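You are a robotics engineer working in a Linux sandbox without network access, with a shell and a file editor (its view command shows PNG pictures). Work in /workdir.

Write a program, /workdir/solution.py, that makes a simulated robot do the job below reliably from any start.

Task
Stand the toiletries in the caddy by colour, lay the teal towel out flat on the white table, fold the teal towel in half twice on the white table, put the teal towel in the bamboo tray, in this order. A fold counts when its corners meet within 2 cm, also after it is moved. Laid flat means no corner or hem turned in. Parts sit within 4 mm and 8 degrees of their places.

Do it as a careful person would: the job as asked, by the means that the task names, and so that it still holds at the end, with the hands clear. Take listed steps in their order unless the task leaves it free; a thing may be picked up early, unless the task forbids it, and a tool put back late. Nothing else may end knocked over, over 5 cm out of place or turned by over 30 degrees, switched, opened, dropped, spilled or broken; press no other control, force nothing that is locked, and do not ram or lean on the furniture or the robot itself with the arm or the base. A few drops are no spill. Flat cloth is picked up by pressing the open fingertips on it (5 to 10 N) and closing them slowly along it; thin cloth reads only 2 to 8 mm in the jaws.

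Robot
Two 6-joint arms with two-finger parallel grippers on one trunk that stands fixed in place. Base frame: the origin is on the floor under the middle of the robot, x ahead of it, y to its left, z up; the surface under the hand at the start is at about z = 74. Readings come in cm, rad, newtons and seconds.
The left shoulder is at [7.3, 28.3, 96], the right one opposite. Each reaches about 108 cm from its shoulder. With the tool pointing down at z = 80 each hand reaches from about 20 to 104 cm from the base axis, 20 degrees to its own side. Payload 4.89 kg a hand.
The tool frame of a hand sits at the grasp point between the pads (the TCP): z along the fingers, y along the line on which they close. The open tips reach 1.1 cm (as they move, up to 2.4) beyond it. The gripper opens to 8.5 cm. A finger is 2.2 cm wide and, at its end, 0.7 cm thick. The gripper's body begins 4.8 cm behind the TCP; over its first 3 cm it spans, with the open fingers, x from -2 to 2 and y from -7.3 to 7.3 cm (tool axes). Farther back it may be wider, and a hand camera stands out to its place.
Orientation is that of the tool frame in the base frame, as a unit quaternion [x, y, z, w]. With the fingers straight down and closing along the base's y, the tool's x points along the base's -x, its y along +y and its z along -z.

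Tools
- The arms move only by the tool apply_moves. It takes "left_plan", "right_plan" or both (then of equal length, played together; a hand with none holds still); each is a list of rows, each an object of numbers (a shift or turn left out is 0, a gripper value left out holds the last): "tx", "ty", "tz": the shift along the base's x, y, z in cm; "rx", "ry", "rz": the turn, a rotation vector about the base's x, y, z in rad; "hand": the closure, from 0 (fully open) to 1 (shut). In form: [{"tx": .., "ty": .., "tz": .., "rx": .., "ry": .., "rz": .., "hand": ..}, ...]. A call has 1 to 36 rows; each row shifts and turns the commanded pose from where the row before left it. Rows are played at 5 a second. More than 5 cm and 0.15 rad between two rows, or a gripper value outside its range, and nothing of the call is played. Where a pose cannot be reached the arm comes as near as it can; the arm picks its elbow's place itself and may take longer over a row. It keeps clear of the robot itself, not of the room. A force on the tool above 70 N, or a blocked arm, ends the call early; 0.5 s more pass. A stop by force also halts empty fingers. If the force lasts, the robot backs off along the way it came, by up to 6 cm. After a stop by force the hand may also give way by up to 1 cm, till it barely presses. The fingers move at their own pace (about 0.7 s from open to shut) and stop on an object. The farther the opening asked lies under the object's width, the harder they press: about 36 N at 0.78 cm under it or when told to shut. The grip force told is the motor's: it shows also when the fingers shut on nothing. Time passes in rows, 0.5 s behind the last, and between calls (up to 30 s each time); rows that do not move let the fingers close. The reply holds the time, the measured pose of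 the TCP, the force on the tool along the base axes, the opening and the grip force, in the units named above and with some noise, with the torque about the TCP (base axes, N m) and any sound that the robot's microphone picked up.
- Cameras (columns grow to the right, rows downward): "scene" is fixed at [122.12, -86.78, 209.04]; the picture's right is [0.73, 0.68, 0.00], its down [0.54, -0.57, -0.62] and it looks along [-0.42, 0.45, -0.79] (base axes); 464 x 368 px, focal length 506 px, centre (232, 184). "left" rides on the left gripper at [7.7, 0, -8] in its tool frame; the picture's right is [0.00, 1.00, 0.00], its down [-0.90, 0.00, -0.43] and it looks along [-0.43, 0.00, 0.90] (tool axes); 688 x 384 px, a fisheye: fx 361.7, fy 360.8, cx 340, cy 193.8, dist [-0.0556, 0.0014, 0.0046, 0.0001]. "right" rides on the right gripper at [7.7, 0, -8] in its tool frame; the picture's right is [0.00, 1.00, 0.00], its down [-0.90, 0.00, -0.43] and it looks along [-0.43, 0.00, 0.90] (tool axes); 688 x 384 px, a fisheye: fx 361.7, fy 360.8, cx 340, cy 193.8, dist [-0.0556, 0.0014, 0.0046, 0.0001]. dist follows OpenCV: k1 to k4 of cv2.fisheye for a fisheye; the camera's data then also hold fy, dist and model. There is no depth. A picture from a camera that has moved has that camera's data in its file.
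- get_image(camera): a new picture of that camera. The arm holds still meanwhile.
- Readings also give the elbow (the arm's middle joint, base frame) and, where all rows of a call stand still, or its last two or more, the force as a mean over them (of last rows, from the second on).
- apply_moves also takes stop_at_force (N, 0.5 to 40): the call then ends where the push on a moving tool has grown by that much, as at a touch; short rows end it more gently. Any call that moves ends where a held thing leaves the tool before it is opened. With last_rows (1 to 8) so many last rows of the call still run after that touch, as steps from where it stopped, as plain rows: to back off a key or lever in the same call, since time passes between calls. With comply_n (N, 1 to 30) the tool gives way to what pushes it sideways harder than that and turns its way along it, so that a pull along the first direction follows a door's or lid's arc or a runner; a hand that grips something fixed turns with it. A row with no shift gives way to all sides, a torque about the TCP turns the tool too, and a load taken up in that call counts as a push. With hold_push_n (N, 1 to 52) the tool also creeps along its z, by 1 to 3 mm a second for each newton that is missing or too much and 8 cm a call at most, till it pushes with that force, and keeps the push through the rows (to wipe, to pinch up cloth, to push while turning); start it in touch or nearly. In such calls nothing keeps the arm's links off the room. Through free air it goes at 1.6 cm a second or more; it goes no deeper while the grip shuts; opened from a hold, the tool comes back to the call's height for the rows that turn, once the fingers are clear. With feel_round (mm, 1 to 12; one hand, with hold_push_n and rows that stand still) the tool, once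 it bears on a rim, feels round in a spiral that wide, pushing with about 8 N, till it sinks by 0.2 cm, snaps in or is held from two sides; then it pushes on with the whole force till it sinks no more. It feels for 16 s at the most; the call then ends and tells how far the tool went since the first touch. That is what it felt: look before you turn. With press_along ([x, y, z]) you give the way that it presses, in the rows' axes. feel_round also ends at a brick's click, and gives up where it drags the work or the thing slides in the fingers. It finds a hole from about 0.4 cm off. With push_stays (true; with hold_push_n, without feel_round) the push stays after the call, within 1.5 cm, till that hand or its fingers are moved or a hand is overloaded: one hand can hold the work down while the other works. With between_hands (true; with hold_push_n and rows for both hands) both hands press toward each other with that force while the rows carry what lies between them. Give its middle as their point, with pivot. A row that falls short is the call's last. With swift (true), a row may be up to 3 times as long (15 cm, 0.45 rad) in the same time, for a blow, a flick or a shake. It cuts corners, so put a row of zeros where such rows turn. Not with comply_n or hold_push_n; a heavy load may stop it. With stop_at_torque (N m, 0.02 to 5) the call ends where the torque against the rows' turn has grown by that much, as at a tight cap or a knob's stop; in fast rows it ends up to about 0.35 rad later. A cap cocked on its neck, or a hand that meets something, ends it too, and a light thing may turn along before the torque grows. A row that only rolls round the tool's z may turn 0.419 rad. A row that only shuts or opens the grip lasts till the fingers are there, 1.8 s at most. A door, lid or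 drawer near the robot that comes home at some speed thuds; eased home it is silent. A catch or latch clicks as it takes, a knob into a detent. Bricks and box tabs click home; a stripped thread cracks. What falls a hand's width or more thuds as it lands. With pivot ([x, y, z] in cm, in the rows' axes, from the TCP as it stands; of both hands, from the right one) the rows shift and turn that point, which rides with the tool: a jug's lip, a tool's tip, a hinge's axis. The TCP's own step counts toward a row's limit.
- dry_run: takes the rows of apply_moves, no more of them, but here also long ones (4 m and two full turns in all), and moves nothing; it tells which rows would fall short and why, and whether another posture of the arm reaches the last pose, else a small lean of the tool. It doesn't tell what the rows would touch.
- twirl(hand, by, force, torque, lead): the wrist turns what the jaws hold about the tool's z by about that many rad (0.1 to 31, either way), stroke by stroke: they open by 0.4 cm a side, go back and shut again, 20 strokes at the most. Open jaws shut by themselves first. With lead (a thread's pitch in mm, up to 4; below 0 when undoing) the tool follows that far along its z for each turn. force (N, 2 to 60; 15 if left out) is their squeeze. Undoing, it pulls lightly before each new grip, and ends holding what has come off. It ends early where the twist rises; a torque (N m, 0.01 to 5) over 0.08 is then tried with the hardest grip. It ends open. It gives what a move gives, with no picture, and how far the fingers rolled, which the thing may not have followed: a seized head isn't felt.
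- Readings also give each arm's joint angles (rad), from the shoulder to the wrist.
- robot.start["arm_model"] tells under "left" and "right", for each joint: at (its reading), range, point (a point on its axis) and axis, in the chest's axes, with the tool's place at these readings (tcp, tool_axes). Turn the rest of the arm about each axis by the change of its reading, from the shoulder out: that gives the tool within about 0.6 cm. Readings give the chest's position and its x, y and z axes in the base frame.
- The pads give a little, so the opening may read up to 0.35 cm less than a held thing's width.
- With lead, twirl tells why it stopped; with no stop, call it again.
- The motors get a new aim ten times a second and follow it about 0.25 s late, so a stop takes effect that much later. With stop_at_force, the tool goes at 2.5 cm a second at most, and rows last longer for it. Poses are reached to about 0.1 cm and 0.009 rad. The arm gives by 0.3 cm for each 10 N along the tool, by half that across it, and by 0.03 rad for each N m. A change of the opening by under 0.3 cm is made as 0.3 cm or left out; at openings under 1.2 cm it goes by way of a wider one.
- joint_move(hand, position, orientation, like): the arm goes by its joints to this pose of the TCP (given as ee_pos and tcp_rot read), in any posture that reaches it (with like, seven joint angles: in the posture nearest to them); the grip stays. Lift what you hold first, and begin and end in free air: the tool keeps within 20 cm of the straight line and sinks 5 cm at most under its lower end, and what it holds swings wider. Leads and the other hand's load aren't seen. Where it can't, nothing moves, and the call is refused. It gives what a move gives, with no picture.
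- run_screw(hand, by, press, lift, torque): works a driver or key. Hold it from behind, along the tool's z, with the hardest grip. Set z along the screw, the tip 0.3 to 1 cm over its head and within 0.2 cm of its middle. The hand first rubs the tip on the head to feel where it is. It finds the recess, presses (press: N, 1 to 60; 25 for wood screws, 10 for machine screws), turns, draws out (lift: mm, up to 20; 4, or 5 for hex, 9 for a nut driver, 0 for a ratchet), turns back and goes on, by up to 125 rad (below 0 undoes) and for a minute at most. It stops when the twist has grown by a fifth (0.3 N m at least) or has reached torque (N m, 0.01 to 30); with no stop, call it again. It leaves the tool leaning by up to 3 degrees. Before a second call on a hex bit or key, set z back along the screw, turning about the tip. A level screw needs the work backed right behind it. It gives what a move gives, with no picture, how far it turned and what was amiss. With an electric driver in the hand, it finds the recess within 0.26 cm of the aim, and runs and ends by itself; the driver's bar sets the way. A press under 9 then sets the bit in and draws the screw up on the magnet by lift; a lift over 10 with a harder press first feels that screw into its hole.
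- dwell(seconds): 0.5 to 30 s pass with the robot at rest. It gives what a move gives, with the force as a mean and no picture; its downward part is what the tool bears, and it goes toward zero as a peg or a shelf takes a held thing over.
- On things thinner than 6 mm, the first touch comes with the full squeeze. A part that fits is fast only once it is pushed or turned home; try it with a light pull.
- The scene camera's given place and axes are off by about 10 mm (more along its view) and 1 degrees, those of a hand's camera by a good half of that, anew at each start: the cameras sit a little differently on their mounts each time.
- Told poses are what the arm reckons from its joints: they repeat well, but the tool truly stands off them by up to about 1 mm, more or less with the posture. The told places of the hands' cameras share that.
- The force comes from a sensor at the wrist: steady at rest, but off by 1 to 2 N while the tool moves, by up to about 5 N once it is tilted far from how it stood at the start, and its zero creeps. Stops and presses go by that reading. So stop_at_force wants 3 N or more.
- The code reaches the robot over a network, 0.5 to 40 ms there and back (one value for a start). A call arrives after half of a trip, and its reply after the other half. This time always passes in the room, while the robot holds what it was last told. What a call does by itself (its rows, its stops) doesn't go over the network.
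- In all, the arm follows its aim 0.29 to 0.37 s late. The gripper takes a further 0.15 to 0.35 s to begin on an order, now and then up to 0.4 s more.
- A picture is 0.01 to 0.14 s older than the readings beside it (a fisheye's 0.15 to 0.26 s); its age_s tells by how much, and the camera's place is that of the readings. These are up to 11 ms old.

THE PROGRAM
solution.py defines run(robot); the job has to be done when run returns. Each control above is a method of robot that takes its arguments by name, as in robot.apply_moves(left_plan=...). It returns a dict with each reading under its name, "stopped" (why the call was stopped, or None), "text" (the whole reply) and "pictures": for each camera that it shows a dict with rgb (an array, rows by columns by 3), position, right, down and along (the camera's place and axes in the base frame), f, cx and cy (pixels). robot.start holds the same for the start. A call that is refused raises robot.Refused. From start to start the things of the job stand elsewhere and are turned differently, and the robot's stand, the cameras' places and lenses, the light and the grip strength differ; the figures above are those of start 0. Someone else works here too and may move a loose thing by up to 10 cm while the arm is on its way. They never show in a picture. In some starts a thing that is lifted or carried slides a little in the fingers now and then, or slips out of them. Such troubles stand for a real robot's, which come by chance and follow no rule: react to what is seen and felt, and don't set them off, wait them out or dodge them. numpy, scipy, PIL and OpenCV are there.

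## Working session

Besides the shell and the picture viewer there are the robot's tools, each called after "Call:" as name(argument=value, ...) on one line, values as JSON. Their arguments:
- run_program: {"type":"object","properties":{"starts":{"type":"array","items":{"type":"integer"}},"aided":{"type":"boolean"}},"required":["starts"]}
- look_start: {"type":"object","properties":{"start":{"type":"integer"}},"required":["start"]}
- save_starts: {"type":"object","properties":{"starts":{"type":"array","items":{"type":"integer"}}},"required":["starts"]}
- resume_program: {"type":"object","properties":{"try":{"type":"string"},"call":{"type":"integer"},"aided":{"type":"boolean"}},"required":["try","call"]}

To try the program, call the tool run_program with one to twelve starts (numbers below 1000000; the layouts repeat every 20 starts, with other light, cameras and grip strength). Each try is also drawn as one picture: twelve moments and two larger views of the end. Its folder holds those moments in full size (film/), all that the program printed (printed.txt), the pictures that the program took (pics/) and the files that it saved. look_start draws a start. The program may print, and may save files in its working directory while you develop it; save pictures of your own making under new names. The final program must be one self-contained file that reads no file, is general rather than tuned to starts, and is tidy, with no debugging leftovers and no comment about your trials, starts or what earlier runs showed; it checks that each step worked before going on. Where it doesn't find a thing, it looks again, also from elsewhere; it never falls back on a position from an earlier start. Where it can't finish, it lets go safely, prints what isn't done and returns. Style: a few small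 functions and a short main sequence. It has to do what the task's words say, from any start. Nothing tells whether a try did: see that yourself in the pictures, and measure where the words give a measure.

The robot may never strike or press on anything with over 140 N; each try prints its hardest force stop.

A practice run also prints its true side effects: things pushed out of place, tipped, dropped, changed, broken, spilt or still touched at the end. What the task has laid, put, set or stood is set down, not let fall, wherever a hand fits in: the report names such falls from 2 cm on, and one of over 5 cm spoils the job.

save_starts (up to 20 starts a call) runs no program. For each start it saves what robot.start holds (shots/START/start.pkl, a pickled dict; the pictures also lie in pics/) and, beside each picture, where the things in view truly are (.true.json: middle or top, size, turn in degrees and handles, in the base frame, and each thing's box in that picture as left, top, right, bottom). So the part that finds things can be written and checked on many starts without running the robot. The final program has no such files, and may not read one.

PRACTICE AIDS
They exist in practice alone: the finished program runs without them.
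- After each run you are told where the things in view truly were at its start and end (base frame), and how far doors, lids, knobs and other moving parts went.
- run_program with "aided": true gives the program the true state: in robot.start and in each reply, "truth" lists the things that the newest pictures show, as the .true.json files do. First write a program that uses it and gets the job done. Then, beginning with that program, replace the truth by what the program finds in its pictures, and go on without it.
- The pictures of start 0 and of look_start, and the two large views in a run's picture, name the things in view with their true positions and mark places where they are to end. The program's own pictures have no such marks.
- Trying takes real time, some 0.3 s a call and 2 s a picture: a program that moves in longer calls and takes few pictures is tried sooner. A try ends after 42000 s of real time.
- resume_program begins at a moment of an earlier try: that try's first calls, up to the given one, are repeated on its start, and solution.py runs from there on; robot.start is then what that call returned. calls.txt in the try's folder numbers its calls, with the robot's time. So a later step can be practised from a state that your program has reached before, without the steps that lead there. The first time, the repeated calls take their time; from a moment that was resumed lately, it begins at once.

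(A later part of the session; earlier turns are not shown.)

```bash
cd /workdir && cat src/c_view.py src/d_find.py src/f_towel.py
```

```text
# ---------------------------------------------------------------- pictures

COLOURS = {  # hue in degrees, its spread, and the saturation at a thing's outline
    "teal": (181, 22, 0.25), "orange": (19, 6.5, 0.42), "purple": (276, 24, 0.24), "yellow": (46, 8.5, 0.36),
    "pink": (340, 20, 0.20), "wood": (29.3, 5, 0.40), "bamboo": (36, 8, 0.20), "blue": (222, 12, 0.5),
}


def ramp(value, middle, width):
    return np.clip((value - middle) / width + 0.5, 0, 1)


class View:
    """A picture, with its colours balanced on the white table and its camera's mount corrected."""

    def __init__(self, picture, mount=None):
        self.picture = picture
        rgb = cv2.GaussianBlur(picture["rgb"].astype(np.float32), (0, 0), 0.7)
        some = rgb[::4, ::4].reshape(-1, 3)
        grey = some[(np.ptp(some, axis=1) < 0.25 * some.max(1)) & (some.max(1) > 60)]
        white = np.median(grey[grey.sum(1) >= np.median(grey.sum(1))], 0) if len(grey) > 200 else np.float32(150)
        self.rgb = rgb / white
        self.hue, self.saturation, self.value = cv2.split(cv2.cvtColor(self.rgb, cv2.COLOR_RGB2HSV))
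        self.clear = self.past_fingers() if "dist" in picture else np.ones_like(self.value)
        self.remount(np.zeros(6) if mount is None else mount)

    def past_fingers(self):
        """1 where the picture shows the room, 0 on the hand's own fingers and the lens's dark rim."""
        dark = (self.value < 0.24) & (self.saturation * self.value < 0.07)
        dark[:215, 45:-45] = False
        dark = cv2.morphologyEx(dark.astype(np.uint8), cv2.MORPH_OPEN, np.ones((3, 3)))
        labels = cv2.connectedComponents(dark)[1]
        own = np.isin(labels, labels[[0, -1]]) & (dark > 0)
        grey = (self.saturation < 0.2) & (self.value < 0.62)
        own |= grey & (cv2.morphologyEx(own.astype(np.uint8), cv2.MORPH_CLOSE, np.ones((1, 25))) > 0)
        return 1 - cv2.dilate(own.astype(np.float32), np.ones((5, 5)))

    def remount(self, mount):
        """Shift and turn the camera from its told place by mount, given in its own axes."""
        u, _, v = np.linalg.svd([self.picture[name] for name in ("right", "down", "along")])
        self.position = self.picture["position"] + mount[:3] @ u @ v
        self.axes = Rotation.from_rotvec(mount[3:]).as_matrix() @ u @ v

    def bend(self, angle):
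        k, a2 = self.picture["dist"], angle * angle
        return 1 + a2 * (k[0] + a2 * (k[1] + a2 * (k[2] + a2 * k[3])))

    def project(self, points):
        p, c = self.picture, (np.asarray(points, float) - self.position) @ self.axes.T
        if "dist" in p:
            aside = np.hypot(c[..., 0], c[..., 1]) + 1e-9
            angle = np.minimum(np.arctan2(aside, c[..., 2]), 1.5)
            scale = angle * self.bend(angle) / aside
        else:
            scale = 1 / np.maximum(c[..., 2], 1)
        return c[..., :2] * scale[..., None] * [p["f"], p.get("fy", p["f"])] + [p["cx"], p["cy"]]

    def on_plane(self, pixels, z):
        """Where the rays of these pixels meet the level plane at height z."""
        p = self.picture
        c = (np.asarray(pixels, float) - [p["cx"], p["cy"]]) / [p["f"], p.get("fy", p["f"])]
        if "dist" in p:
            angle = aside = norm(c) + 1e-9
            for _ in range(6):
                angle = aside / self.bend(angle)
            rays = lifted(c * (np.sin(angle) / aside)[..., None], np.cos(angle)) @ self.axes
        else:
            rays = lifted(c, 1) @ self.axes
        return self.position + rays * ((z - self.position[2]) / np.minimum(rays[..., 2], -1e-3))[..., None]

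    def colour(self, name):
        """How surely each pixel has this colour, from 0 to 1."""
        hue, spread, saturation = COLOURS[name]
        return (ramp(-np.abs(wrap(self.hue - hue, 360)), -spread, spread / 2) * ramp(self.value, 0.09, 0.06)
                * ramp(self.saturation, saturation, saturation))

    def tint(self, name):
        """How much of this colour each pixel holds; unlike colour(), it blends evenly across an edge."""
        return self.saturation * self.value * np.cos(np.radians(self.hue - COLOURS[name][0]))

    def sample(self, image, points):
        """The image's values at a two-dimensional array of points of the room; 0 outside the picture."""
        return pick(image, self.project(points))


def pick(image, pixels):
    pixels = pixels.astype(np.float32)
    return cv2.remap(image.astype(np.float32), pixels[..., 0], pixels[..., 1], cv2.INTER_LINEAR)


def evidence(views, name, points):
    """From -1 to 1 for each point: whether the views that see it find this colour there."""
    votes = sum(view.sample((2 * view.colour(name) - 1) * view.clear, points) for view in views)
    return votes / np.maximum(sum(view.sample(view.clear, points) for view in views), 1)


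def match_edges(view, name, pixels, outward, reach):
    """Where, within reach of these pixels, this colour ends toward outward; and for which that is clear."""
    offsets = np.arange(-reach - 2, reach + 2.1, 0.5)
    lines = pixels[:, None] + offsets[:, None] * outward[:, None]
    inside = np.max([pick(view.colour(name), lines - back * outward[:, None]) for back in (3, 6)], 0) > 0.5
    fall = -ndimage.gaussian_filter1d(pick(view.tint(name), lines), 2, axis=1, order=1)
    rows, peak = np.arange(len(pixels)), (fall * inside)[:, 4:-4].argmax(1) + 4
    a, b, c = (fall[rows, peak + k] for k in (-1, 0, 1))
    found = pixels + outward * (offsets[peak] + 0.25 * (a - c) / np.minimum(a - 2 * b + c, -1e-6))[:, None]
    free = pick(view.clear, found[:, None] + np.array([-3.0, 3.0])[:, None] * outward[:, None]).min(1) > 0.99
    return found, (b > 0.005) & (b >= np.maximum(a, c)) & inside[rows, peak] & free


def fit(misses, start, first, spread, scale, rounds=5):
    """Least squares on misses in pixels that discounts those beyond scale and keeps within about spread of first."""
    x = np.array(start, float)
    for _ in range(rounds):
        miss = misses(x)
        slopes = np.stack([misses(x + 0.01 * step) - miss for step in np.diag(spread)], 1) / 0.01
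        weighted = slopes.T / (1 + (miss / scale) ** 2) / 4
        x -= spread * np.linalg.solve(weighted @ slopes + np.eye(len(x)), weighted @ miss + (x - first) / spread)
    return x


def on_table(room, xy, margin=0.0):
    return ((xy[..., :2] > room.low + margin) & (xy[..., :2] < room.high - margin)).all(-1)


def in_box(xy, frame, size):
    """Which points lie in the rectangle of this size whose middle and direction are frame."""
    return (np.abs(turned(xy[..., :2] - frame[:2], -frame[2])) < np.asarray(size)[:2] / 2).all(-1)


def box_posts(frame, size, top, radius):
    """Posts that fill a box on the table."""
    along, across = (np.linspace(radius - s / 2, s / 2 - radius, int(s / radius)) for s in size[:2])
    xy = frame[:2] + turned(list(itertools.product(along, across)), frame[2])
    return lifted(lifted(xy, radius * 1.15), top)


def find_shape(room, views, name, z, pattern, angles, cell=0.4, reach=20):
    """Middle and direction at which a coloured shape, given as pattern(xy) from -1 to 1, fits best."""
    points = grid(room.low - reach, room.high + reach, cell)
    seen = evidence(views, name, lifted(points, z)) * on_table(room, points, -1)
    local, best = grid([-reach] * 2, [reach + cell / 2] * 2, cell), (0, np.zeros(3))
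    for angle in angles:
        shape = pattern(turned(local, -angle)).astype(np.float32)
        scores = cv2.matchTemplate(seen.astype(np.float32), shape, cv2.TM_CCORR) / np.abs(shape).sum()
        index = np.unravel_index(scores.argmax(), scores.shape)
        if scores[index] > best[0]:
            best = scores[index], np.r_[room.low + cell * np.array(index), angle]
    return best


# ---------------------------------------------------------------- the table and the tray

TABLE_SIZE = np.array([68.0, 118.0])
TRAY_SIZE, TRAY_FLOOR, TRAY_RIM = (29.0, 22.0), TABLE_Z + 0.5, TABLE_Z + 2.4


def find_table(room, views, cell=0.5):
    """Set the table's place from the four straight edges where white ends."""
    low, (depth, length) = np.array([10.0, -90.0]), (TABLE_SIZE / cell).astype(int)
    points = lifted(grid(low, [125, 90], cell), TABLE_Z)
    steps = counts = 0
    for view in views:
        seen = cv2.erode(view.sample(view.clear, points), np.ones((7, 7))) > 0.99
        white = ndimage.gaussian_filter(view.sample(view.rgb.min(2), points), 1)
        steps, counts = steps + np.clip(np.gradient(white), -0.03, 0.03) * seen, counts + seen
    ahead, aside = (ndimage.gaussian_filter(step / np.maximum(counts, 1), 1.5) for step in steps)
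    ahead, aside = (ahead[:-depth] - ahead[depth:]).cumsum(1), (aside[:, :-length] - aside[:, length:]).cumsum(0)
    scores = ahead[:, length:] - ahead[:, :-length] + aside[depth:] - aside[:-depth]
    room.low = low + cell * np.array(np.unravel_index(scores.argmax(), scores.shape))
    room.high = room.low + TABLE_SIZE


def find_tray(room, views):
    """The tray's middle and direction, or None."""
    def pattern(xy):
        inside, near = (in_box(xy, np.zeros(3), np.add(TRAY_SIZE, by)) for by in (0, 5))
        return 2.0 * inside - near - 0.8 * in_box(xy, np.zeros(3), np.subtract(TRAY_SIZE, 6))

    score, frame = find_shape(room, views, "bamboo", TRAY_RIM, pattern, np.radians(np.arange(-90, 90, 3)), reach=22)
    if score < 0.4:
        return None
    room.posts["tray"] = tray_posts(frame)
    return frame


def tray_posts(frame):
    """Thin posts along the tray's rim, and low ones that mark its floor as taken."""
    ends = np.array([[1, 1], [-1, 1], [-1, -1], [1, -1]]) * np.subtract(TRAY_SIZE, 0.8) / 2
    rim = frame[:2] + turned(np.linspace(ends, np.roll(ends, 1, 0), 18, endpoint=False).reshape(-1, 2), frame[2])
    return np.vstack([lifted(lifted(rim, 0.7), TRAY_RIM), box_posts(frame, TRAY_SIZE, TABLE_Z - 2, 3.0)])


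def find_vase(room, views):
    points = grid(room.low, room.high, 0.5)
    blue = ndimage.gaussian_filter(evidence(views, "blue", lifted(points, TABLE_Z + 6)) + 1, 6) / 2
    if blue.max() > 0.4:
        room.posts["vase"] = np.array([[*points[np.unravel_index(blue.argmax(), blue.shape)], 7.0, TABLE_Z + 15.5]])


# ---------------------------------------------------------------- finding the caddy

CADDY_SIZE, CADDY_TOP, CADDY_FLOOR = (25.6, 7.2), TABLE_Z + 3.6, TABLE_Z + 0.8
SOAP = "pink"
SIZES = {SOAP: (2.2, 4.8, 6.6), "yellow": (2.8, 2.8, 8.4), "purple": (3.0, 3.0, 8.8),
         "orange": (3.2, 3.2, 9.2), "teal": (3.6, 3.6, 10.0)}
PLACES = {SOAP: 10.0, "yellow": 5.0, "purple": 0.0, "orange": -5.0, "teal": -10.0}  # along the caddy
HOLES = [(PLACES[name], size[0] + 0.2) for name, size in SIZES.items() if name != SOAP]
SLOT = (2.4, 5.0)


def caddy_pattern(xy):
    holes = in_box(xy, np.array([PLACES[SOAP], 0, 0]), SLOT)
    for place, width in HOLES:
        holes |= norm(xy - [place, 0]) < width / 2
    return 2.0 * (in_box(xy, np.zeros(3), CADDY_SIZE) & ~holes) - in_box(xy, np.zeros(3), np.add(CADDY_SIZE, 2))


def caddy_edges():
    """Points on the edges of the caddy's top, in its own axes, and the directions that lead off the wood."""
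    ring = unit(np.arange(24) * np.pi / 12)
    edges = [np.c_[[place, 0] + ring * width / 2, -ring] for place, width in HOLES]
    for middle, size, sense in (((0, 0), CADDY_SIZE, 1), ((PLACES[SOAP], 0), SLOT, -1)):
        for normal in unit(np.arange(4) * np.pi / 2).round():
            length = np.abs(normal[::-1]) @ size
            along = np.linspace(0.4 - length / 2, length / 2 - 0.4, int(2 * length ** 0.8))[:, None] * normal[::-1]
            edges.append(np.c_[middle + normal * size / 2 + along, np.tile(sense * normal, (len(along), 1))])
    return np.split(np.vstack(edges), 2, axis=1)


def on_caddy(frame, xy, z=CADDY_TOP):
    return lifted(frame[:2] + turned(xy, frame[2]), z)


def match_caddy(view, frame, reach):
    """The caddy's edge points that the view shows, the pixels where they are, and the edges' normals there."""
    points, normals = caddy_edges()
    pixels, off, along = (view.project(on_caddy(frame, points + 0.01 * step))
                          for step in (0, normals, turned(normals, np.pi / 2)))
    outward = turned(along - pixels, np.pi / 2) / norm(along - pixels)[:, None]
    outward *= np.sign((outward * (off - pixels)).sum(1))[:, None]
    found, good = match_edges(view, "wood", pixels, outward, reach)
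    return points[good], found[good], outward[good]


def fit_caddy(views, frame, mount=None, reaches=(10, 4, 2)):
    """Fit the caddy's place, and the camera's mount if one is given, to the edges in the views.

    Returns the place, the mount, and for each view the number of edge points that fit.
    """
    def misses(x):
        if mount is not None:
            for view in views:
                view.remount(x[3:])
        return [((view.project(on_caddy(x[:3], points)) - found) * outward).sum(1)
                for view, (points, found, outward) in zip(views, matches)]

    x = first = np.r_[frame, [] if mount is None else mount]
    spread = np.array([3, 3, 0.3, 0.5, 0.5, 0.5, 0.01, 0.01, 0.01])[:len(x)]
    for reach in reaches:
        matches = [match_caddy(view, x[:3], reach) for view in views]
        x = fit(lambda x: np.concatenate(misses(x)), x, first, spread, reach / 4)
    return x[:3], x[3:], [(np.abs(m) < 1.5).sum() for m in misses(x)]


def find_caddy(room, views):
    """The caddy's middle and the direction of its slot, roughly, or None."""
    score, frame = find_shape(room, views, "wood", CADDY_TOP, caddy_pattern, np.radians(np.arange(0, 360, 4)), reach=16)
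    return frame if score > 0.25 else None


# ---------------------------------------------------------------- finding the toiletries

class Item:
    """A toiletry, named by its colour, with the middle of its foot and its own axes as columns."""

    seated = False

    def __init__(self, name, foot, axes):
        self.name, self.foot, self.axes, self.size = name, np.asarray(foot, float), axes, np.array(SIZES[name])

    def at(self, points):
        return self.foot + np.asarray(points) @ self.axes.T

    def middle(self):
        return self.at([0, 0, self.size[2] / 2])

    def stands(self):
        return self.axes[2, 2] > 0.9

    def corners(self):
        """Points that span its coloured part, in its own axes."""
        width, _, height = self.size
        if self.name == SOAP:
            return np.array(list(itertools.product((-0.5, 0.5), (-0.5, 0.5), (0, 1)))) * self.size
        rings = ((width / 2, 0), (width / 2, 0.68 * height), (1.0, 0.82 * height))
        return np.vstack([lifted(radius * unit(np.arange(32) * np.pi / 16), z) for radius, z in rings])

    def shifted(self, x):
        """The item moved over the table by x and y, and turned about its middle."""
        turn = Rotation.from_euler("z", x[2]).as_matrix()
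        return Item(self.name, self.middle() + lifted(x[:2], 0) + turn @ (self.foot - self.middle()), turn @ self.axes)

    def posts(self):
        long = max((0, 1), key=lambda k: self.size[k]) if self.stands() else 2
        radius, top = self.size[0] / 2, self.at(self.corners())[:, 2].max()
        reach = max(self.size[long] / 2 - radius, 0) * self.axes[:2, long]
        xy = self.middle()[:2] + np.outer((-1, 0, 1), reach)
        if self.stands():
            return lifted(lifted(xy, radius * (1.3 if self.name == SOAP else 1)), self.at([0, 0, self.size[2]])[2])
        return lifted(lifted(xy, self.size[1] * 0.6), top)


def outline(view, item):
    """Points on the item's outline in the view: in its own axes, their pixels, and the outward normals."""
    corners = item.corners()
    seen = (item.at(corners) - view.position) @ view.axes.T
    hull = cv2.convexHull(np.float32(seen[:, :2] / np.maximum(seen[:, 2:], 1)), returnPoints=False)[:, 0]
    ring = corners[np.r_[hull, hull[0]]]
    run = np.r_[0, norm(np.diff(view.project(item.at(ring)), axis=0)).cumsum()]
    points = np.stack([np.interp(np.linspace(0, run[-1], 90, endpoint=False), run, c) for c in ring.T], 1)
    pixels = view.project(item.at(points))
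    outward = turned(np.roll(pixels, -1, 0) - np.roll(pixels, 1, 0), -np.pi / 2)
    return points, pixels, outward / (norm(outward)[:, None] + 1e-9)


def fit_item(views, item, reaches=(14, 8, 4, 2)):
    """Fit a resting item to its outlines. Returns it and how well it explains the views, from 0 to 1."""
    def misses(x):
        return np.concatenate([((view.project(item.shifted(x).at(points)) - found) * outward).sum(1)
                               for view, points, found, outward in matches])

    x, spread = np.zeros(3), np.array([3, 3, 0.5 if item.name == SOAP or not item.stands() else 0.001])
    for reach in reaches:
        matches, spill = [], []
        for view in views:
            points, pixels, outward = outline(view, item.shifted(x))
            found, good = match_edges(view, item.name, pixels, outward, reach)
            matches.append((view, points[good], found[good], outward[good]))
            spill.append(pick(view.colour(item.name), (pixels + 4 * outward)[None]))
        x = fit(misses, x, 0, spread, reach / 3, 3)
    return item.shifted(x), (np.abs(misses(x)) < 1.6).sum() / np.size(spill) - np.mean(spill)


def resting_guesses(view, name, pixels):
    """The ways in which an item might stand or lie so as to show in these pixels."""
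    width, depth, height = SIZES[name]
    xy = view.on_plane(pixels.mean(0), TABLE_Z + (0.5 if name == SOAP else 0.42) * height)[:2]
    for yaw in np.arange(6 if name == SOAP else 1) * np.pi / 6:
        yield Item(name, [*xy, TABLE_Z], Rotation.from_euler("z", yaw).as_matrix())
    for roll, thick in ((0, width), (np.pi / 2, depth))[:2 if name == SOAP else 1]:
        flat = view.on_plane(pixels, TABLE_Z + thick / 2)
        long = np.linalg.eigh(np.cov(flat[:, :2].T))[1][:, 1]
        vivid = np.cov(flat[:, :2] @ long, view.saturation[tuple(pixels[:, ::-1].astype(int).T)])[0, 1]
        for sense in (np.sign(vivid),) if name == SOAP else (1, -1):  # the soap is pale toward its foot
            axes = Rotation.from_euler("zyz", [roll, np.pi / 2, heading(sense * long)]).as_matrix()
            yield Item(name, flat.mean(0) - (0.5 if name == SOAP else 0.38) * height * axes[:, 2], axes)


def find_item(room, view, name):
    """The toiletry of this colour on the table as the view shows it, or None, and how well it fits."""
    mask = (view.colour(name) * view.clear > 0.5).astype(np.uint8)
    mask = cv2.morphologyEx(cv2.morphologyEx(mask, cv2.MORPH_OPEN, np.ones((3, 3))), cv2.MORPH_CLOSE, np.ones((9, 9)))
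    count, labels, stats, middles = cv2.connectedComponentsWithStats(mask)
    spots = view.on_plane(middles, TABLE_Z + 3)
    areas = stats[:, 4] * (norm(spots - view.position) / view.picture["f"]) ** 2
    likely = on_table(room, spots, -1) & (areas > 3) & (areas < 70) & ~in_box(spots, room.caddy, CADDY_SIZE)
    best = None, 0.3
    for label in [k for k in np.argsort(-areas) if k and likely[k]][:3]:
        for guess in resting_guesses(view, name, np.argwhere(labels == label)[:, ::-1].astype(float)):
            item, score = fit_item([view], guess)
            score -= 0.0 if item.stands() else 0.08
            if score > best[1] and not in_box(item.middle(), room.caddy, np.add(CADDY_SIZE, 1)):
                best = item, score
    return best


# ---------------------------------------------------------------- seeing the towel

TOWEL = np.array([27.5, 41.0])
CLOTH_Z = TABLE_Z + 0.4
CELL = 0.2
WATCHING = {LEFT: posed([52, 17], 114, 0, 0.35), RIGHT: posed([66, -17], 112, 0, 0.2)}


def table_view(arms, camera, view=None):
    """A picture in which all that the other arm and the tall things cover counts as not seen."""
    view = view or arms.look(camera)
    posts = np.vstack(list(arms.room.posts.values()))
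    posts = posts[posts[:, 3] > TABLE_Z + 3]
    balls = [np.c_[posts[:, :2], TABLE_Z + share * (posts[:, 3] - TABLE_Z - posts[:, 2] / 2), posts[:, 2] * 1.2]
             for share in (0.4, 0.6, 0.8, 1)]
    balls += [part[0] + [0, 0, 0, 1.5] for hand in BOTH
              for part in arm_shape(hand, arms.pose[hand], OPEN)[hand == camera:2]]
    for *middle, radius in np.vstack(balls):
        if (middle - view.position) @ view.axes[2] > 0:
            size = 1.1 * view.picture["f"] * radius / norm(middle - view.position)
            cv2.circle(view.clear, view.project(middle).astype(int).tolist(), int(size) + 1, 0, -1)
    return view


class Cloth:
    """The towel as it shows from above: the cells that it covers, its outline (anticlockwise) and its corners."""

    def __init__(self, room, views, z):
        self.origin, self.z = room.low - 5, z
        points = lifted(grid(self.origin, room.high + 5, CELL), z)
        votes = weights = best = 0
        for view in views:
            rays = view.position - points
            sight = view.sample(view.clear, points) * rays[..., 2] / norm(rays)
            weight = sight ** 6 / norm(rays) ** 2
            votes, weights = votes + weight * view.sample(view.colour("teal"), points), weights + weight
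            best = np.maximum(best, sight)
        covered = ndimage.gaussian_filter(votes / (weights + 1e-12), 1) > 0.5
        covered = cv2.morphologyEx(covered.astype(np.uint8), cv2.MORPH_OPEN, np.ones((3, 3)))
        lines = cv2.findContours(covered, cv2.RETR_EXTERNAL, cv2.CHAIN_APPROX_NONE)[0]
        line = max(lines, key=cv2.contourArea, default=np.zeros((1, 1, 2), np.int32))
        self.area = cv2.contourArea(line) * CELL ** 2
        self.mask = cv2.drawContours(0 * covered, [line], 0, 1, -1)
        self.sight = ndimage.minimum_filter(best, 9)[line[:, 0, 1], line[:, 0, 0]]
        self.outline = ndimage.gaussian_filter1d(self.origin + CELL * line[:, 0, ::-1], 1, axis=0, mode="wrap")
        self.middle = self.origin + CELL * np.argwhere(self.mask).mean(0)
        back, ahead = (np.roll(self.outline, steps, 0) - self.outline for steps in (14, -14))
        self.angles = (heading(back) - heading(ahead)) % (2 * np.pi)
        self.inward = unit(heading(ahead) + self.angles / 2)
        self.corners = np.nonzero((self.angles == ndimage.minimum_filter1d(self.angles, 25, mode="wrap"))
                                  & (self.angles < 2.4))[0]

    def between(self, first, last):
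        """The outline from one of its points on to another."""
        return np.roll(self.outline, -first, 0)[:(last - first) % len(self.outline) + 1]

    def bulge(self, first, last):
        """How far the outline strays from the straight line between two of its points."""
        part = self.between(first, last) - self.outline[first]
        return np.abs(turned(part, -heading(part[-1]))[:, 1]).max()

    def rectangle(self):
        """The four corners, if the outline has just four straight sides that meet squarely; else None."""
        four = np.sort(sorted(self.corners, key=lambda k: self.angles[k])[:4])
        if len(four) < 4 or max(self.bulge(a, b) for a, b in zip(four, np.roll(four, -1))) > 1.3:
            return None
        corners = self.outline[four] - 0.25 * self.inward[four]
        directions = heading(np.roll(corners, -1, 0) - corners)
        square = np.abs(wrap(directions - np.roll(directions, 1) - np.pi / 2)).max() < 0.16
        return corners if square and np.abs(self.angles[four] - np.pi / 2).max() < 0.45 else None

    def drift(self, view, xy):
        """How far the cloth round xy lies from where it was seen, and the area that does not match even so."""
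        first = np.round((xy - self.origin) / CELL).astype(int)
        points = self.origin + CELL * (first + grid([-60, -60], [61, 61], 1))
        seen = evidence([view], "teal", lifted(points, self.z)).astype(np.float32)
        known = np.pad(self.mask, 68)[first[0]:first[0] + 137, first[1]:first[1] + 137]
        fits = cv2.matchTemplate(2 * known.astype(np.float32) - 1, seen, cv2.TM_CCORR)
        shifts = -CELL * grid([-8, -8], [9, 9], 1)
        misses = (np.abs(seen).sum() - fits) / 2 * CELL ** 2 + 0.8 * norm(shifts)
        return shifts.reshape(-1, 2)[misses.argmin()], misses.min()


def see_towel(arms, z=CLOTH_Z):
    """Look the table over from above, till the whole outline of the towel has been seen steeply."""
    room = arms.room
    arms.travel(WATCHING)
    arms.grip(BOTH, [OPEN])
    views = [table_view(arms, hand) for hand in BOTH]
    spots = list(room.low + TABLE_SIZE * [[0.25, 0.25], [0.25, 0.7], [0.7, 0.25], [0.7, 0.7]])
    for _ in range(7):
        cloth = Cloth(room, views, z)
        log("   cloth", len(views), round(cloth.area), round(cloth.sight.min(), 2))  #D
        if cloth.area > 100 and cloth.sight.min() > 0.75:
            break
        spot = cloth.outline[cloth.sight.argmin()] if cloth.area > 100 or not spots else spots.pop(0)
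        hand = LEFT if spot[1] > 0 else RIGHT
        views.append(table_view(arms, hand, arms.inspect(hand, lifted(spot, TABLE_Z), 42 + len(views), 0, 0.3)))
    if cloth.area < 100:
        raise Trouble("the towel is not to be seen")
    return cloth


def sides(corners):
    return norm(np.roll(corners, -1, 0) - corners)
```

```bash
cd /workdir && cat src/e_items.py; cat dev/t_m.py dev/t_5.py dev/an5.py
```

```text
# ---------------------------------------------------------------- getting to know the room

ASIDE = {LEFT: posed([48, 34], 114), RIGHT: posed([48, -42], 114)}
GRIP_HEIGHT = 4.2    # the fingertips, above a toiletry's foot
SQUEEZE = -0.6       # the least reckoned clearance with which the fingers still feel their way down


def survey(arms):
    """Find the table and what is on it, and learn how the hand cameras truly sit."""
    room = arms.room
    views = [View(arms.robot.start["pictures"][hand]) for hand in BOTH]
    for x, y, pitch in ((46, 23, 0.6), (58, 24, 0.3), (50, 16, 0.0), (42, 20, 0.3)):
        arms.move({hand: [posed([x, y * SIDE[hand]], 108, 0, pitch)] for hand in BOTH})
        views += [arms.look(hand) for hand in BOTH]
        find_table(room, views)
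        find_vase(room, views)
        room.tray, room.caddy = find_tray(room, views), find_caddy(room, views[::2])
        if len(views) > 4 and room.tray is not None and room.caddy is not None:
            break
    else:
        raise Trouble("the tray or the caddy is not to be seen")
    calibrate(arms, RIGHT, ((45, 1.2, 0, 0), (30, 1.6, 0, 6), (32, 0, 0.44, -5), (35, -1.6, 0.7, 0)))
    arms.travel({RIGHT: ASIDE[RIGHT]})
    views = views[::2] + calibrate(arms, LEFT, ((38, 0, 0.44, 0), (25, 2.0, 0.44, 7), (25, 0, 0.2, -7),
                                                (25, -0.8, 0, 7), (25, -2.0, 0.44, -7)))
    for view in views:
        view.remount(arms.mount[LEFT])
    for name in SIZES:
        remember(room, name, max((find_item(room, view, name) for view in views), key=lambda found: found[1])[0])
    cells = grid(room.low, room.high, 2.0)
    room.posts["towel"] = lifted(lifted(cells[evidence(views, "teal", lifted(cells, TABLE_Z + 1)) > 0], 1), TABLE_Z - 2)


def calibrate(arms, hand, stands):
    """Look at the caddy from these distances, yaws, pitches and offsets, and fit the camera's mount."""
    room = arms.room
    if hand == RIGHT:
        arms.travel({LEFT: posed([66, 28], 112)})
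    for _ in range(3):
        views = [arms.inspect(hand, on_caddy(room.caddy, [0, 0]) + aside * lifted(unit(yaw + np.pi / 2), 0),
                              distance, yaw, pitch) for distance, yaw, pitch, aside in stands]
        frame = find_caddy(room, views[-2:])
        frame, mount, counts = fit_caddy(views, room.caddy if frame is None else frame, np.zeros(6), (20, 10, 4, 2))
        log("cal", hand, mount[:3], np.degrees(mount[3:]), counts, caddy_error(frame))  #D
        if max(counts) > 90:
            set_caddy(room, frame)
        if sorted(counts)[1] > 90:
            arms.mount[hand] = mount
            return views
    raise Trouble(f"the {hand} camera does not get a good look at the caddy")


def set_caddy(room, frame):
    room.caddy = frame
    room.posts["caddy"] = box_posts(frame, CADDY_SIZE, CADDY_TOP, 1.8)
    for name, item in room.items.items():
        if item.seated:
            remember(room, name, seat(room, name))


def remember(room, name, item):
    room.items.pop(name, None) if item is None else room.items.update({name: item})
    room.posts[name] = np.zeros((0, 4)) if item is None else item.posts()


def seat(room, name):
    """The toiletry as it stands in its own place in the caddy."""
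    item = Item(name, on_caddy(room.caddy, [PLACES[name], 0], CADDY_FLOOR),
                Rotation.from_euler("z", room.caddy[2]).as_matrix())
    item.seated = True
    return item


def track_caddy(arms, view):
    """Correct the caddy's place by this view, or look for it anew. Returns whether it was where expected."""
    room = arms.room
    frame, _, (count,) = fit_caddy([view], room.caddy, reaches=(6, 3, 2))
    log("   caddy", count, caddy_error(frame))  #D
    if count >= 40:
        set_caddy(room, frame)
        return True
    for yaw in (0, 1.2, -1.2):
        view = arms.inspect(LEFT, on_caddy(room.caddy, [0, 0]), 40, yaw, 0.2, floor=CRUISE_Z + 3)
        frame = find_caddy(room, [view])
        if frame is not None:
            frame, _, (count,) = fit_caddy([view], frame)
            if count >= 50:
                there = norm(frame - room.caddy) < 0.5
                set_caddy(room, frame)
                return there
    raise Trouble("the caddy is not to be seen")


def locate(arms, name):
    """Find a toiletry on the table and fix its place from two sides: where it was last seen, else anywhere."""
    room = arms.room
    spots = [[x, y] for y in (0.8, 0.55, 0.25) for x in (0.25, 0.7)] * TABLE_SIZE + room.low
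    stands = [(lifted(spot, TABLE_Z), 42, 0) for spot in spots]
    if name in room.items:
        stands = [(room.items[name].middle(), distance, yaw) for distance, yaw in ((23, 0.7), (38, -0.5))] + stands
    for point, distance, yaw in stands:
        views = [arms.inspect(LEFT, point, distance, yaw, -0.1)]
        item = find_item(room, views[0], name)[0]
        for turn in (-1.5, 1.5, -0.7):
            if item is None:
                break
            views.append(arms.inspect(LEFT, item.middle(), 22, yaw + turn, -0.1))
            again = find_item(room, views[-1], name)[0]
            for guess in (again, item) if again else (item,):
                both, score = fit_item(views[-2:], guess, (6, 4, 2))
                log("   both", round(score, 2), both.stands(), item_error(both))  #D
                if score > 0.42 and (both.stands() or again and not (item.stands() or again.stands())):
                    remember(room, name, both)
                    return both
            item = again or item
    raise Trouble(f"the {name} toiletry is not to be seen")


# ---------------------------------------------------------------- standing the toiletries in the caddy

def way_down(arms, item, poses, widths):
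    """For each pose that grips this item, the clearance on the way down to it with these openings."""
    but = (item.name, "caddy") if item.seated else (item.name,)
    return np.array([min(arms.room.clearance(LEFT, [raised(pose, up) for up in (0, 3, 7, 13)], width, but).min(), 1.6)
                     for pose, width in zip(poses, np.broadcast_to(widths, len(poses)))])


def upright_grips(item, pitch):
    """Poses that grip a standing item at this pitch, and the width that each holds."""
    step = np.pi / 2 if item.name == SOAP else np.pi / 12
    yaws = np.arange(-np.pi, np.pi, step) + heading(item.axes[:, 0]) % step * (item.name == SOAP)
    across = np.abs(np.sin(yaws - heading(item.axes[:, 0]))) > 0.7
    return posed(item.foot[:2], item.foot[2] + GRIP_HEIGHT, yaws, pitch), np.where(across, item.size[0], item.size[1])


def plan_grip(arms, item, pitches=(0, 0.2, 0.4, -0.2, 0.6, -0.4)):
    """The best way to take a standing item and put it in its place: clearance, both poses and the width held."""
    best, goal = None, seat(arms.room, item.name)
    for pitch in pitches:
        (takes, widths), (puts, put_widths) = upright_grips(item, pitch), upright_grips(goal, pitch)
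        take_gaps, put_gaps = way_down(arms, item, takes, widths + 2.2), way_down(arms, goal, puts, put_widths + 1.0)
        gaps = np.minimum.outer(take_gaps, put_gaps) - 9 * np.not_equal.outer(widths, put_widths)
        turns = np.abs(np.subtract.outer(takes[:, 3], puts[:, 3])) + np.abs(takes[:, 3:4]) + np.abs(puts[:, 3])
        scores = gaps + 0.2 * np.add.outer(take_gaps, put_gaps) - 0.8 * abs(pitch) - 0.04 * turns - 0.1 * put_widths
        i, j = np.unravel_index(scores.argmax(), scores.shape)
        if best is None or scores[i, j] > best[0]:
            best = scores[i, j], gaps[i, j], takes[i], puts[j], widths[i]
    return best[1:]


def holds(arms, width):
    return abs(arms.width(LEFT) - width + 0.1) < 0.45


def let_go(arms, width):
    """Open a little, so that the item can right itself between the fingers, and rise."""
    arms.grip([LEFT], [width + 0.3] * 3 + [width + 1.0])
    arms.move({LEFT: [at_height(arms.pose[LEFT], max(CRUISE_Z, arms.pose[LEFT][2]))]}, step=2.0)


def take(arms, item, pose, width):
    """Grip the item, if a last look finds it still in its place. Returns whether it is held."""
    opening = min(width + 2.2, OPEN)
    arms.travel({LEFT: raised(pose, 9)}, width=opening)
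    seen, score = fit_item([arms.look(LEFT)], item, (8, 4, 2))
    log("   over", round(score, 2), item_error(seen))  #D
    if score < 0.12 or norm(seen.middle() - item.middle()) > 0.7:
        return False
    if not arms.move({LEFT: [pose]}, step=1.5, stop_at_force=5):
        arms.grip([LEFT], np.linspace(width + 1.4, width - 0.8, 6))
        log("   grip", arms.width(LEFT), width)  #D
        if holds(arms, width):
            return True
    let_go(arms, opening - 1.0)
    return False


def set_down(arms, pose, width):
    """Set the held item on the table by this pose, or else where the hand is, feeling for the table."""
    if holds(arms, width):
        with contextlib.suppress(Trouble):
            arms.travel({LEFT: raised(pose, 3)}, step=2.5)
    if holds(arms, width):
        arms.move({LEFT: [at_height(arms.pose[LEFT], min(pose[2], arms.pose[LEFT][2]) - 1)]}, step=0.2, stop_at_force=4)
    let_go(arms, width)


def rim_contact(arms):
    """Press the held item lightly on what stops it, and tell from the torque where on its foot that is."""
    loads = []
    for by in (-0.13, 0.55):
        arms.move({LEFT: [raised(arms.pose[LEFT], by)]})
        arms.reply = arms.robot.dwell(seconds=0.5)
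        loads.append(np.r_[arms.force(LEFT), arms.reply["left_ft_torque"]])
    force, torque = np.split(loads[0] - loads[1], 2)
    foot = TIP * tool_axes(arms.pose[LEFT])[:, 2] - GRIP_HEIGHT * UP
    log("      load", force, torque)  #D
    return np.cross(UP, 100 * torque - np.cross(foot, force))[:2] / max(force[2], 1) * (force[2] > 1)


def ease_in(arms, name, pose, width):
    """Lower the item into its hole; where it meets the rim, lift it and shift away from there."""
    rim = pose[2] + CADDY_TOP - CADDY_FLOOR
    pose, last = raised(pose, -0.5), np.zeros(2)
    for _ in range(14):
        arms.move({LEFT: [at_height(pose, arms.pose[LEFT][2])]})
        arms.move({LEFT: [pose]}, step=0.15, stop_at_force=4)
        log("   down", round(arms.pose[LEFT][2] - rim, 2), truth_offset(name))  #D
        if not holds(arms, width):
            return False
        if arms.pose[LEFT][2] < rim - 1.0:
            arms.grip([LEFT], [width - 0.8] * 3, hold_push_n=4, press_along=[0, 0, -1])
            return True
        contact = turned(rim_contact(arms), -arms.room.caddy[2]) / SIZES[name][:2]
        away = -contact / (norm(contact) + 1e-6)
        log("      away", away, contact)  #D
        pose[:2] += turned(away * (0.17 if away @ last > 0.7 else 0.1), arms.room.caddy[2])
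        last = away
    arms.move({LEFT: [at_height(arms.pose[LEFT], CRUISE_Z)]}, step=2.0)
    return False


def square_up(arms, soap, width):
    """Close once on the two faces of the soap that are not this far apart: that sets it true to the hand."""
    poses, widths = map(np.concatenate, zip(*(upright_grips(soap, pitch) for pitch in (0, 0.3, -0.3))))
    gaps = way_down(arms, soap, poses, widths + 2.2) - 9 * (widths == width)
    k = np.argmax(gaps - np.abs(poses[:, 3:]) @ [0.04, 0.8])
    if gaps[k] > 0.3 and take(arms, soap, poses[k], widths[k]):
        let_go(arms, widths[k])


def line_up(arms, name, put, width):
    """Bring the held item down to just over its hole, looking at the caddy twice. Returns the pose that seats it."""
    room, yaw = arms.room, put[3] - arms.room.caddy[2]
    arms.travel({LEFT: at_height(put, CRUISE_Z)}, step=2.2)
    for above in (5.0, 1.3):
        if not (holds(arms, width) and track_caddy(arms, arms.look(LEFT))):
            raise Trouble("the toiletry has slipped or the caddy has moved")
        put = np.r_[seat(room, name).at([0, 0, GRIP_HEIGHT]), put[3] + wrap(room.caddy[2] + yaw - put[3]), put[4:]]
        arms.move({LEFT: [at_height(put, arms.pose[LEFT][2])]}, step=2.2)
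        arms.move({LEFT: [at_height(put, CADDY_TOP + GRIP_HEIGHT + above)]}, step=1.0, stop_at_force=5)
    return put


def stow(arms, item):
    """Take a standing item to its place in the caddy, or else put it back. Returns whether it went home."""
    gap, pose, put, width = plan_grip(arms, item)
    log(item.name, item_error(item), "gap", round(gap, 2), pose, put, width)  #D
    if gap < SQUEEZE:
        raise Trouble(f"there is no room to take the {item.name} toiletry")
    if item.name == SOAP:
        square_up(arms, item, width)
    if not take(arms, item, pose, width):
        return False
    with contextlib.suppress(Trouble):
        if ease_in(arms, item.name, line_up(arms, item.name, put, width), width):
            let_go(arms, width)
            return True
    set_down(arms, pose, width)
    return False


def plan_righting(arms, item, width, lean, sense):
    """Clearance and poses to take a lying item by a grip that leans toward its top and to set it on a free spot.

    From a good lean it is swung upright; else it is laid there so that it can be taken that way next.
    """
    room, point, upright = arms.room, item.at([0, 0, GRIP_HEIGHT - 0.8]), lean > 0.3
    pose = posed(point[:2], max(TABLE_Z + 0.5 + 0.8 * abs(lean), point[2] - 0.6),
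                 heading(sense * item.axes[:, 2]), sense * lean)
    spots = grid([35, -10], [80, 40], 5).reshape(-1, 2)
    z, pitch = (TABLE_Z + GRIP_HEIGHT - 0.8, sense * (lean - np.pi / 2)) if upright else pose[[2, 4]]
    puts = posed(spots[np.argsort(-room.free_gap(spots))[:16], None], z, np.arange(-3, 3.1, 0.5), pitch).reshape(-1, 6)
    then = raised(puts, 7) if upright else posed(puts[:, :2], z + 0.7, puts[:, 3], sense * 0.8)
    gaps = np.min([room.clearance(LEFT, poses, width + 1, [item.name]) for poses in (puts, raised(puts, 14), then)], 0)
    k = np.argmax(np.minimum(gaps, 3) + 0.3 * np.minimum(room.free_gap(puts[:, :2]), 10)
                  - 0.05 * norm(puts[:, :2] - [55, 15]) - 0.1 * abs(puts[:, 3] - pose[3]))
    return min(way_down(arms, item, [pose], width + 2.2)[0], gaps[k]), upright, pose, puts[k]


def stand_up(arms, item):
    """Set a lying item on its foot, or at least move it to where that can be done."""
    width = item.size[1 if abs(item.axes[2, 0]) > 0.7 else 0]
    plans = [plan_righting(arms, item, width, lean, sense) for lean in (0.8, 0.6, 0.4, 0, -0.3, -0.6) for sense in (1, -1)]
    gap, upright, pose, put = max(plans, key=lambda plan: min(plan[0], 1.2) + 0.8 * plan[1])
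    log(item.name, "lies", item_error(item), "gap", round(gap, 2), pose, put)  #D
    if gap < SQUEEZE:
        raise Trouble(f"there is no room to take the {item.name} toiletry")
    if take(arms, item, pose, width):
        set_down(arms, put, width)
        remember(arms.room, item.name, Item(item.name, lifted(put[:2], TABLE_Z), np.eye(3)))


def is_seated(arms, name):
    """Whether the item's colour shows where it would stand in the caddy, from one side or the other."""
    for turn in (np.pi / 2, -np.pi / 2, np.pi / 2):
        view = arms.inspect(LEFT, seat(arms.room, name).middle(), 24, wrap(arms.room.caddy[2] + turn), 0.0)
        if track_caddy(arms, view):
            item = seat(arms.room, name)
            body = item.at(lifted(np.zeros((1, 9, 2)), np.linspace(0.6, 3.0, 9)))
            seen = fit_item([view], item, (4, 2))[0]
            log("   seated", evidence([view], name, body)[0].round(1), seen.foot - item.foot, truth_offset(name))  #D
            if (evidence([view], name, body) > 0.3).sum() >= 4 and norm(seen.foot - item.foot) < 0.6:
                return True
    return False


def stand_toiletries(arms):
    """Put each toiletry in its place, those that are easy to get at first, and try again where it fails."""
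    room, tries = arms.room, dict.fromkeys(SIZES, 0)

    def ease(name):
        item = room.items.get(name)
        return (min(plan_grip(arms, item)[0], 1.0) if item and item.stands() else 0) - 0.3 * tries[name]

    while left := [name for name in SIZES if name not in room.items or not room.items[name].seated]:
        name = max(left, key=ease)
        tries[name] += 1
        if tries[name] > 12:
            raise Trouble(f"the {name} toiletry would not go into the caddy")
        try:
            item = locate(arms, name)
            if not item.stands():
                stand_up(arms, item)
            elif stow(arms, item):
                remember(room, name, seat(room, name))
        except Trouble as trouble:
            log("TROUBLE", trouble)  #D
            tries[name] += 3
            if is_seated(arms, name):
                remember(room, name, seat(room, name))
        if name in room.items and room.items[name].seated and not is_seated(arms, name):
            remember(room, name, None)
    room.posts.pop("towel", None)
import sys, time; sys.path.insert(0,'/workdir/dev')
from data import truth
src=open('/workdir/solution.py').read(); G={}; exec(src,G); globals().update({k:v for k,v in G.items() if not k.startswith('__')})
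G['log']=lambda *a: V and print(*a); G['DEBUG']=lambda *a: None; V=0
class Rob:
    Refused=KeyError
    def __init__(s,a): s.a=a
    def dwell(s,**k): return s.a.reply
    def apply_moves(s,**k): assert all(len(v)<=36 for v in k.values()); return s.a.reply
    def dry_run(s,**k): return {'text':''}
class Mock(Arms):
    def __init__(s,i):
        T=truth(i); room=s.room=Room(); tb=s.tb=np.array(T['white table']['top'][:2]); room.low,room.high=tb-[34,59],tb+[34,59]
        set_caddy(room,np.r_[T['caddy']['centre'][:2],np.radians(T['caddy']['yaw'])]); room.posts['vase']=np.array([[*(tb+[25,45]),7,89.5]])
        room.tray=np.r_[tb+[-15,-37.5],0]; room.posts['tray']=tray_posts(room.tray)
        for k in SIZES: remember(room,k,seat(room,k))
        s.pose={h:np.array(ASIDE[h],float) for h in BOTH}; s.robot=Rob(s); s.aim={h:(np.zeros(3),np.eye(3)) for h in BOTH}
        s.reply={'stopped':None,**{h+k:v for h in BOTH for k,v in (('_gripper_width',.6),('_force',[0,0,0]))}}
    def move(s,ways,*a,**k):
        for h in ways: s.pose[h]=np.array(ways[h][-1],float)
    def grip(s,*a,**k): pass
    def note(s,*a): [s.pose[h].__setitem__(2,85) for h in a[1]]
    def look(s,*a): pass
    def home(s): s.travel(WATCHING,width=OPEN); return s
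class FC:
    def __init__(s,c,size,ang): s.r=np.array(c)+turned(np.array([[1,1],[-1,1],[-1,-1],[1,-1]])*size/2,ang)
    def rectangle(s): return s.r
    corners=range(4); inward=np.zeros((4,2))
    outline=property(lambda s: s.r)
    def drift(s,*a): return np.zeros(2),0
G['table_view']=lambda *a: None
G['find_tray']=lambda *a: None
import sys; sys.path.insert(0,'/workdir/dev')
from t_m import *
for i,L,R in ((1,[74.8,-14.9,84.4,-.5,0],[41.1,3.8,84.4,-.5,0]),(7,[74.3,-14.2,84.4,-.5,0],[40.5,4.9,84.4,-.5,0])):
    a=Mock(i); a.pose={LEFT:np.array(L,float),RIGHT:np.array(R,float)}; a.reply['left_gripper_width']=a.reply['right_gripper_width']=5.2
    t0=time.time(); a.travel(WATCHING); print('ok',time.time()-t0)
for k in range(12):
    a=Mock(k); out=[]; t0=time.time(); P=params(k)
    for X in (0,1):
      for ang in (0,.8,1.57):
        c=[58,-3]; d=fold_b(a.home(),FC(c,np.array([41,27.5]),ang),TOWEL[X],P); out.append(d is not None)
        if d is None: continue
        u=fold_a(a.home(),FC(c,np.array([[13.7,41],[20.5,27.5]][X]),heading(d)),d,X,P); out.append(u is not None)
        if u is None: continue
        v=drag(a.home(),FC(c-u*[10,7][X],np.array([[20,14],[13,20.5]][X]),heading(u)),u,X,P); out.append(v is not None)
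    print(k,''.join('.x'[not o] for o in out),round(time.time()-t0,1))
import json,glob,sys,numpy as np,itertools
np.set_printoptions(precision=1,suppress=True,linewidth=220)
def load(run):
    D={}
    for f in glob.glob(f'/workdir/runs/{run}_start*/rec.jsonl'):
        s=int(f.split('start')[1].split('/')[0])
        for l in open(f):
            r=json.loads(l); r['R']=np.array(r['R']); r['s']=s; D.setdefault((r['id'],s),{'par':r['par'],'s':s})[r['tag']]=r
    return dict(sorted(D.items()))
def f(a): return ' '.join(f'{x:4.1f}' for x in np.ravel(a))
def worst(R,d=2): return max(np.linalg.norm((a-b)[:d]) for a,b in itertools.combinations(R,2))
```

```bash
cd /workdir; ls runs; ls runs/013* | head -30
```

```text
003_start0
004_start0
005_start0
005_start12
005_start4
006_start0
006_start1
006_start10
006_start11
006_start2
006_start3
006_start4
006_start5
006_start6
006_start7
006_start8
006_start9
007_start0
007_start1
007_start10
007_start11
007_start2
007_start3
007_start4
007_start5
007_start6
007_start7
007_start8
007_start9
008_start0
008_start1
008_start10
008_start2
008_start3
008_start4
008_start5
008_start6
008_start7
008_start8
009_start6
010_start1
011_start10
011_start11
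011_start12
011_start13
011_start14
011_start15
011_start16
011_start17
011_start18
011_start19
011_start8
011_start9
012_start0
012_start1
012_start10
012_start11
012_start2
012_start3
012_start4
012_start5
012_start6
012_start7
012_start8
012_start9
013_start10
013_start11
013_start12
013_start13
013_start14
013_start15
013_start16
013_start17
013_start18
013_start19
013_start8
013_start9
runs/013_start10:
calls.txt
film.png
log.txt
printed.txt
rec.jsonl
solution.py

runs/013_start11:
calls.txt
film.png
log.txt
printed.txt
rec.jsonl
solution.py

runs/013_start12:
calls.txt
film.png
log.txt
printed.txt
rec.jsonl
solution.py

runs/013_start13:
calls.txt
film.png
log.txt
printed.txt
rec.jsonl
```

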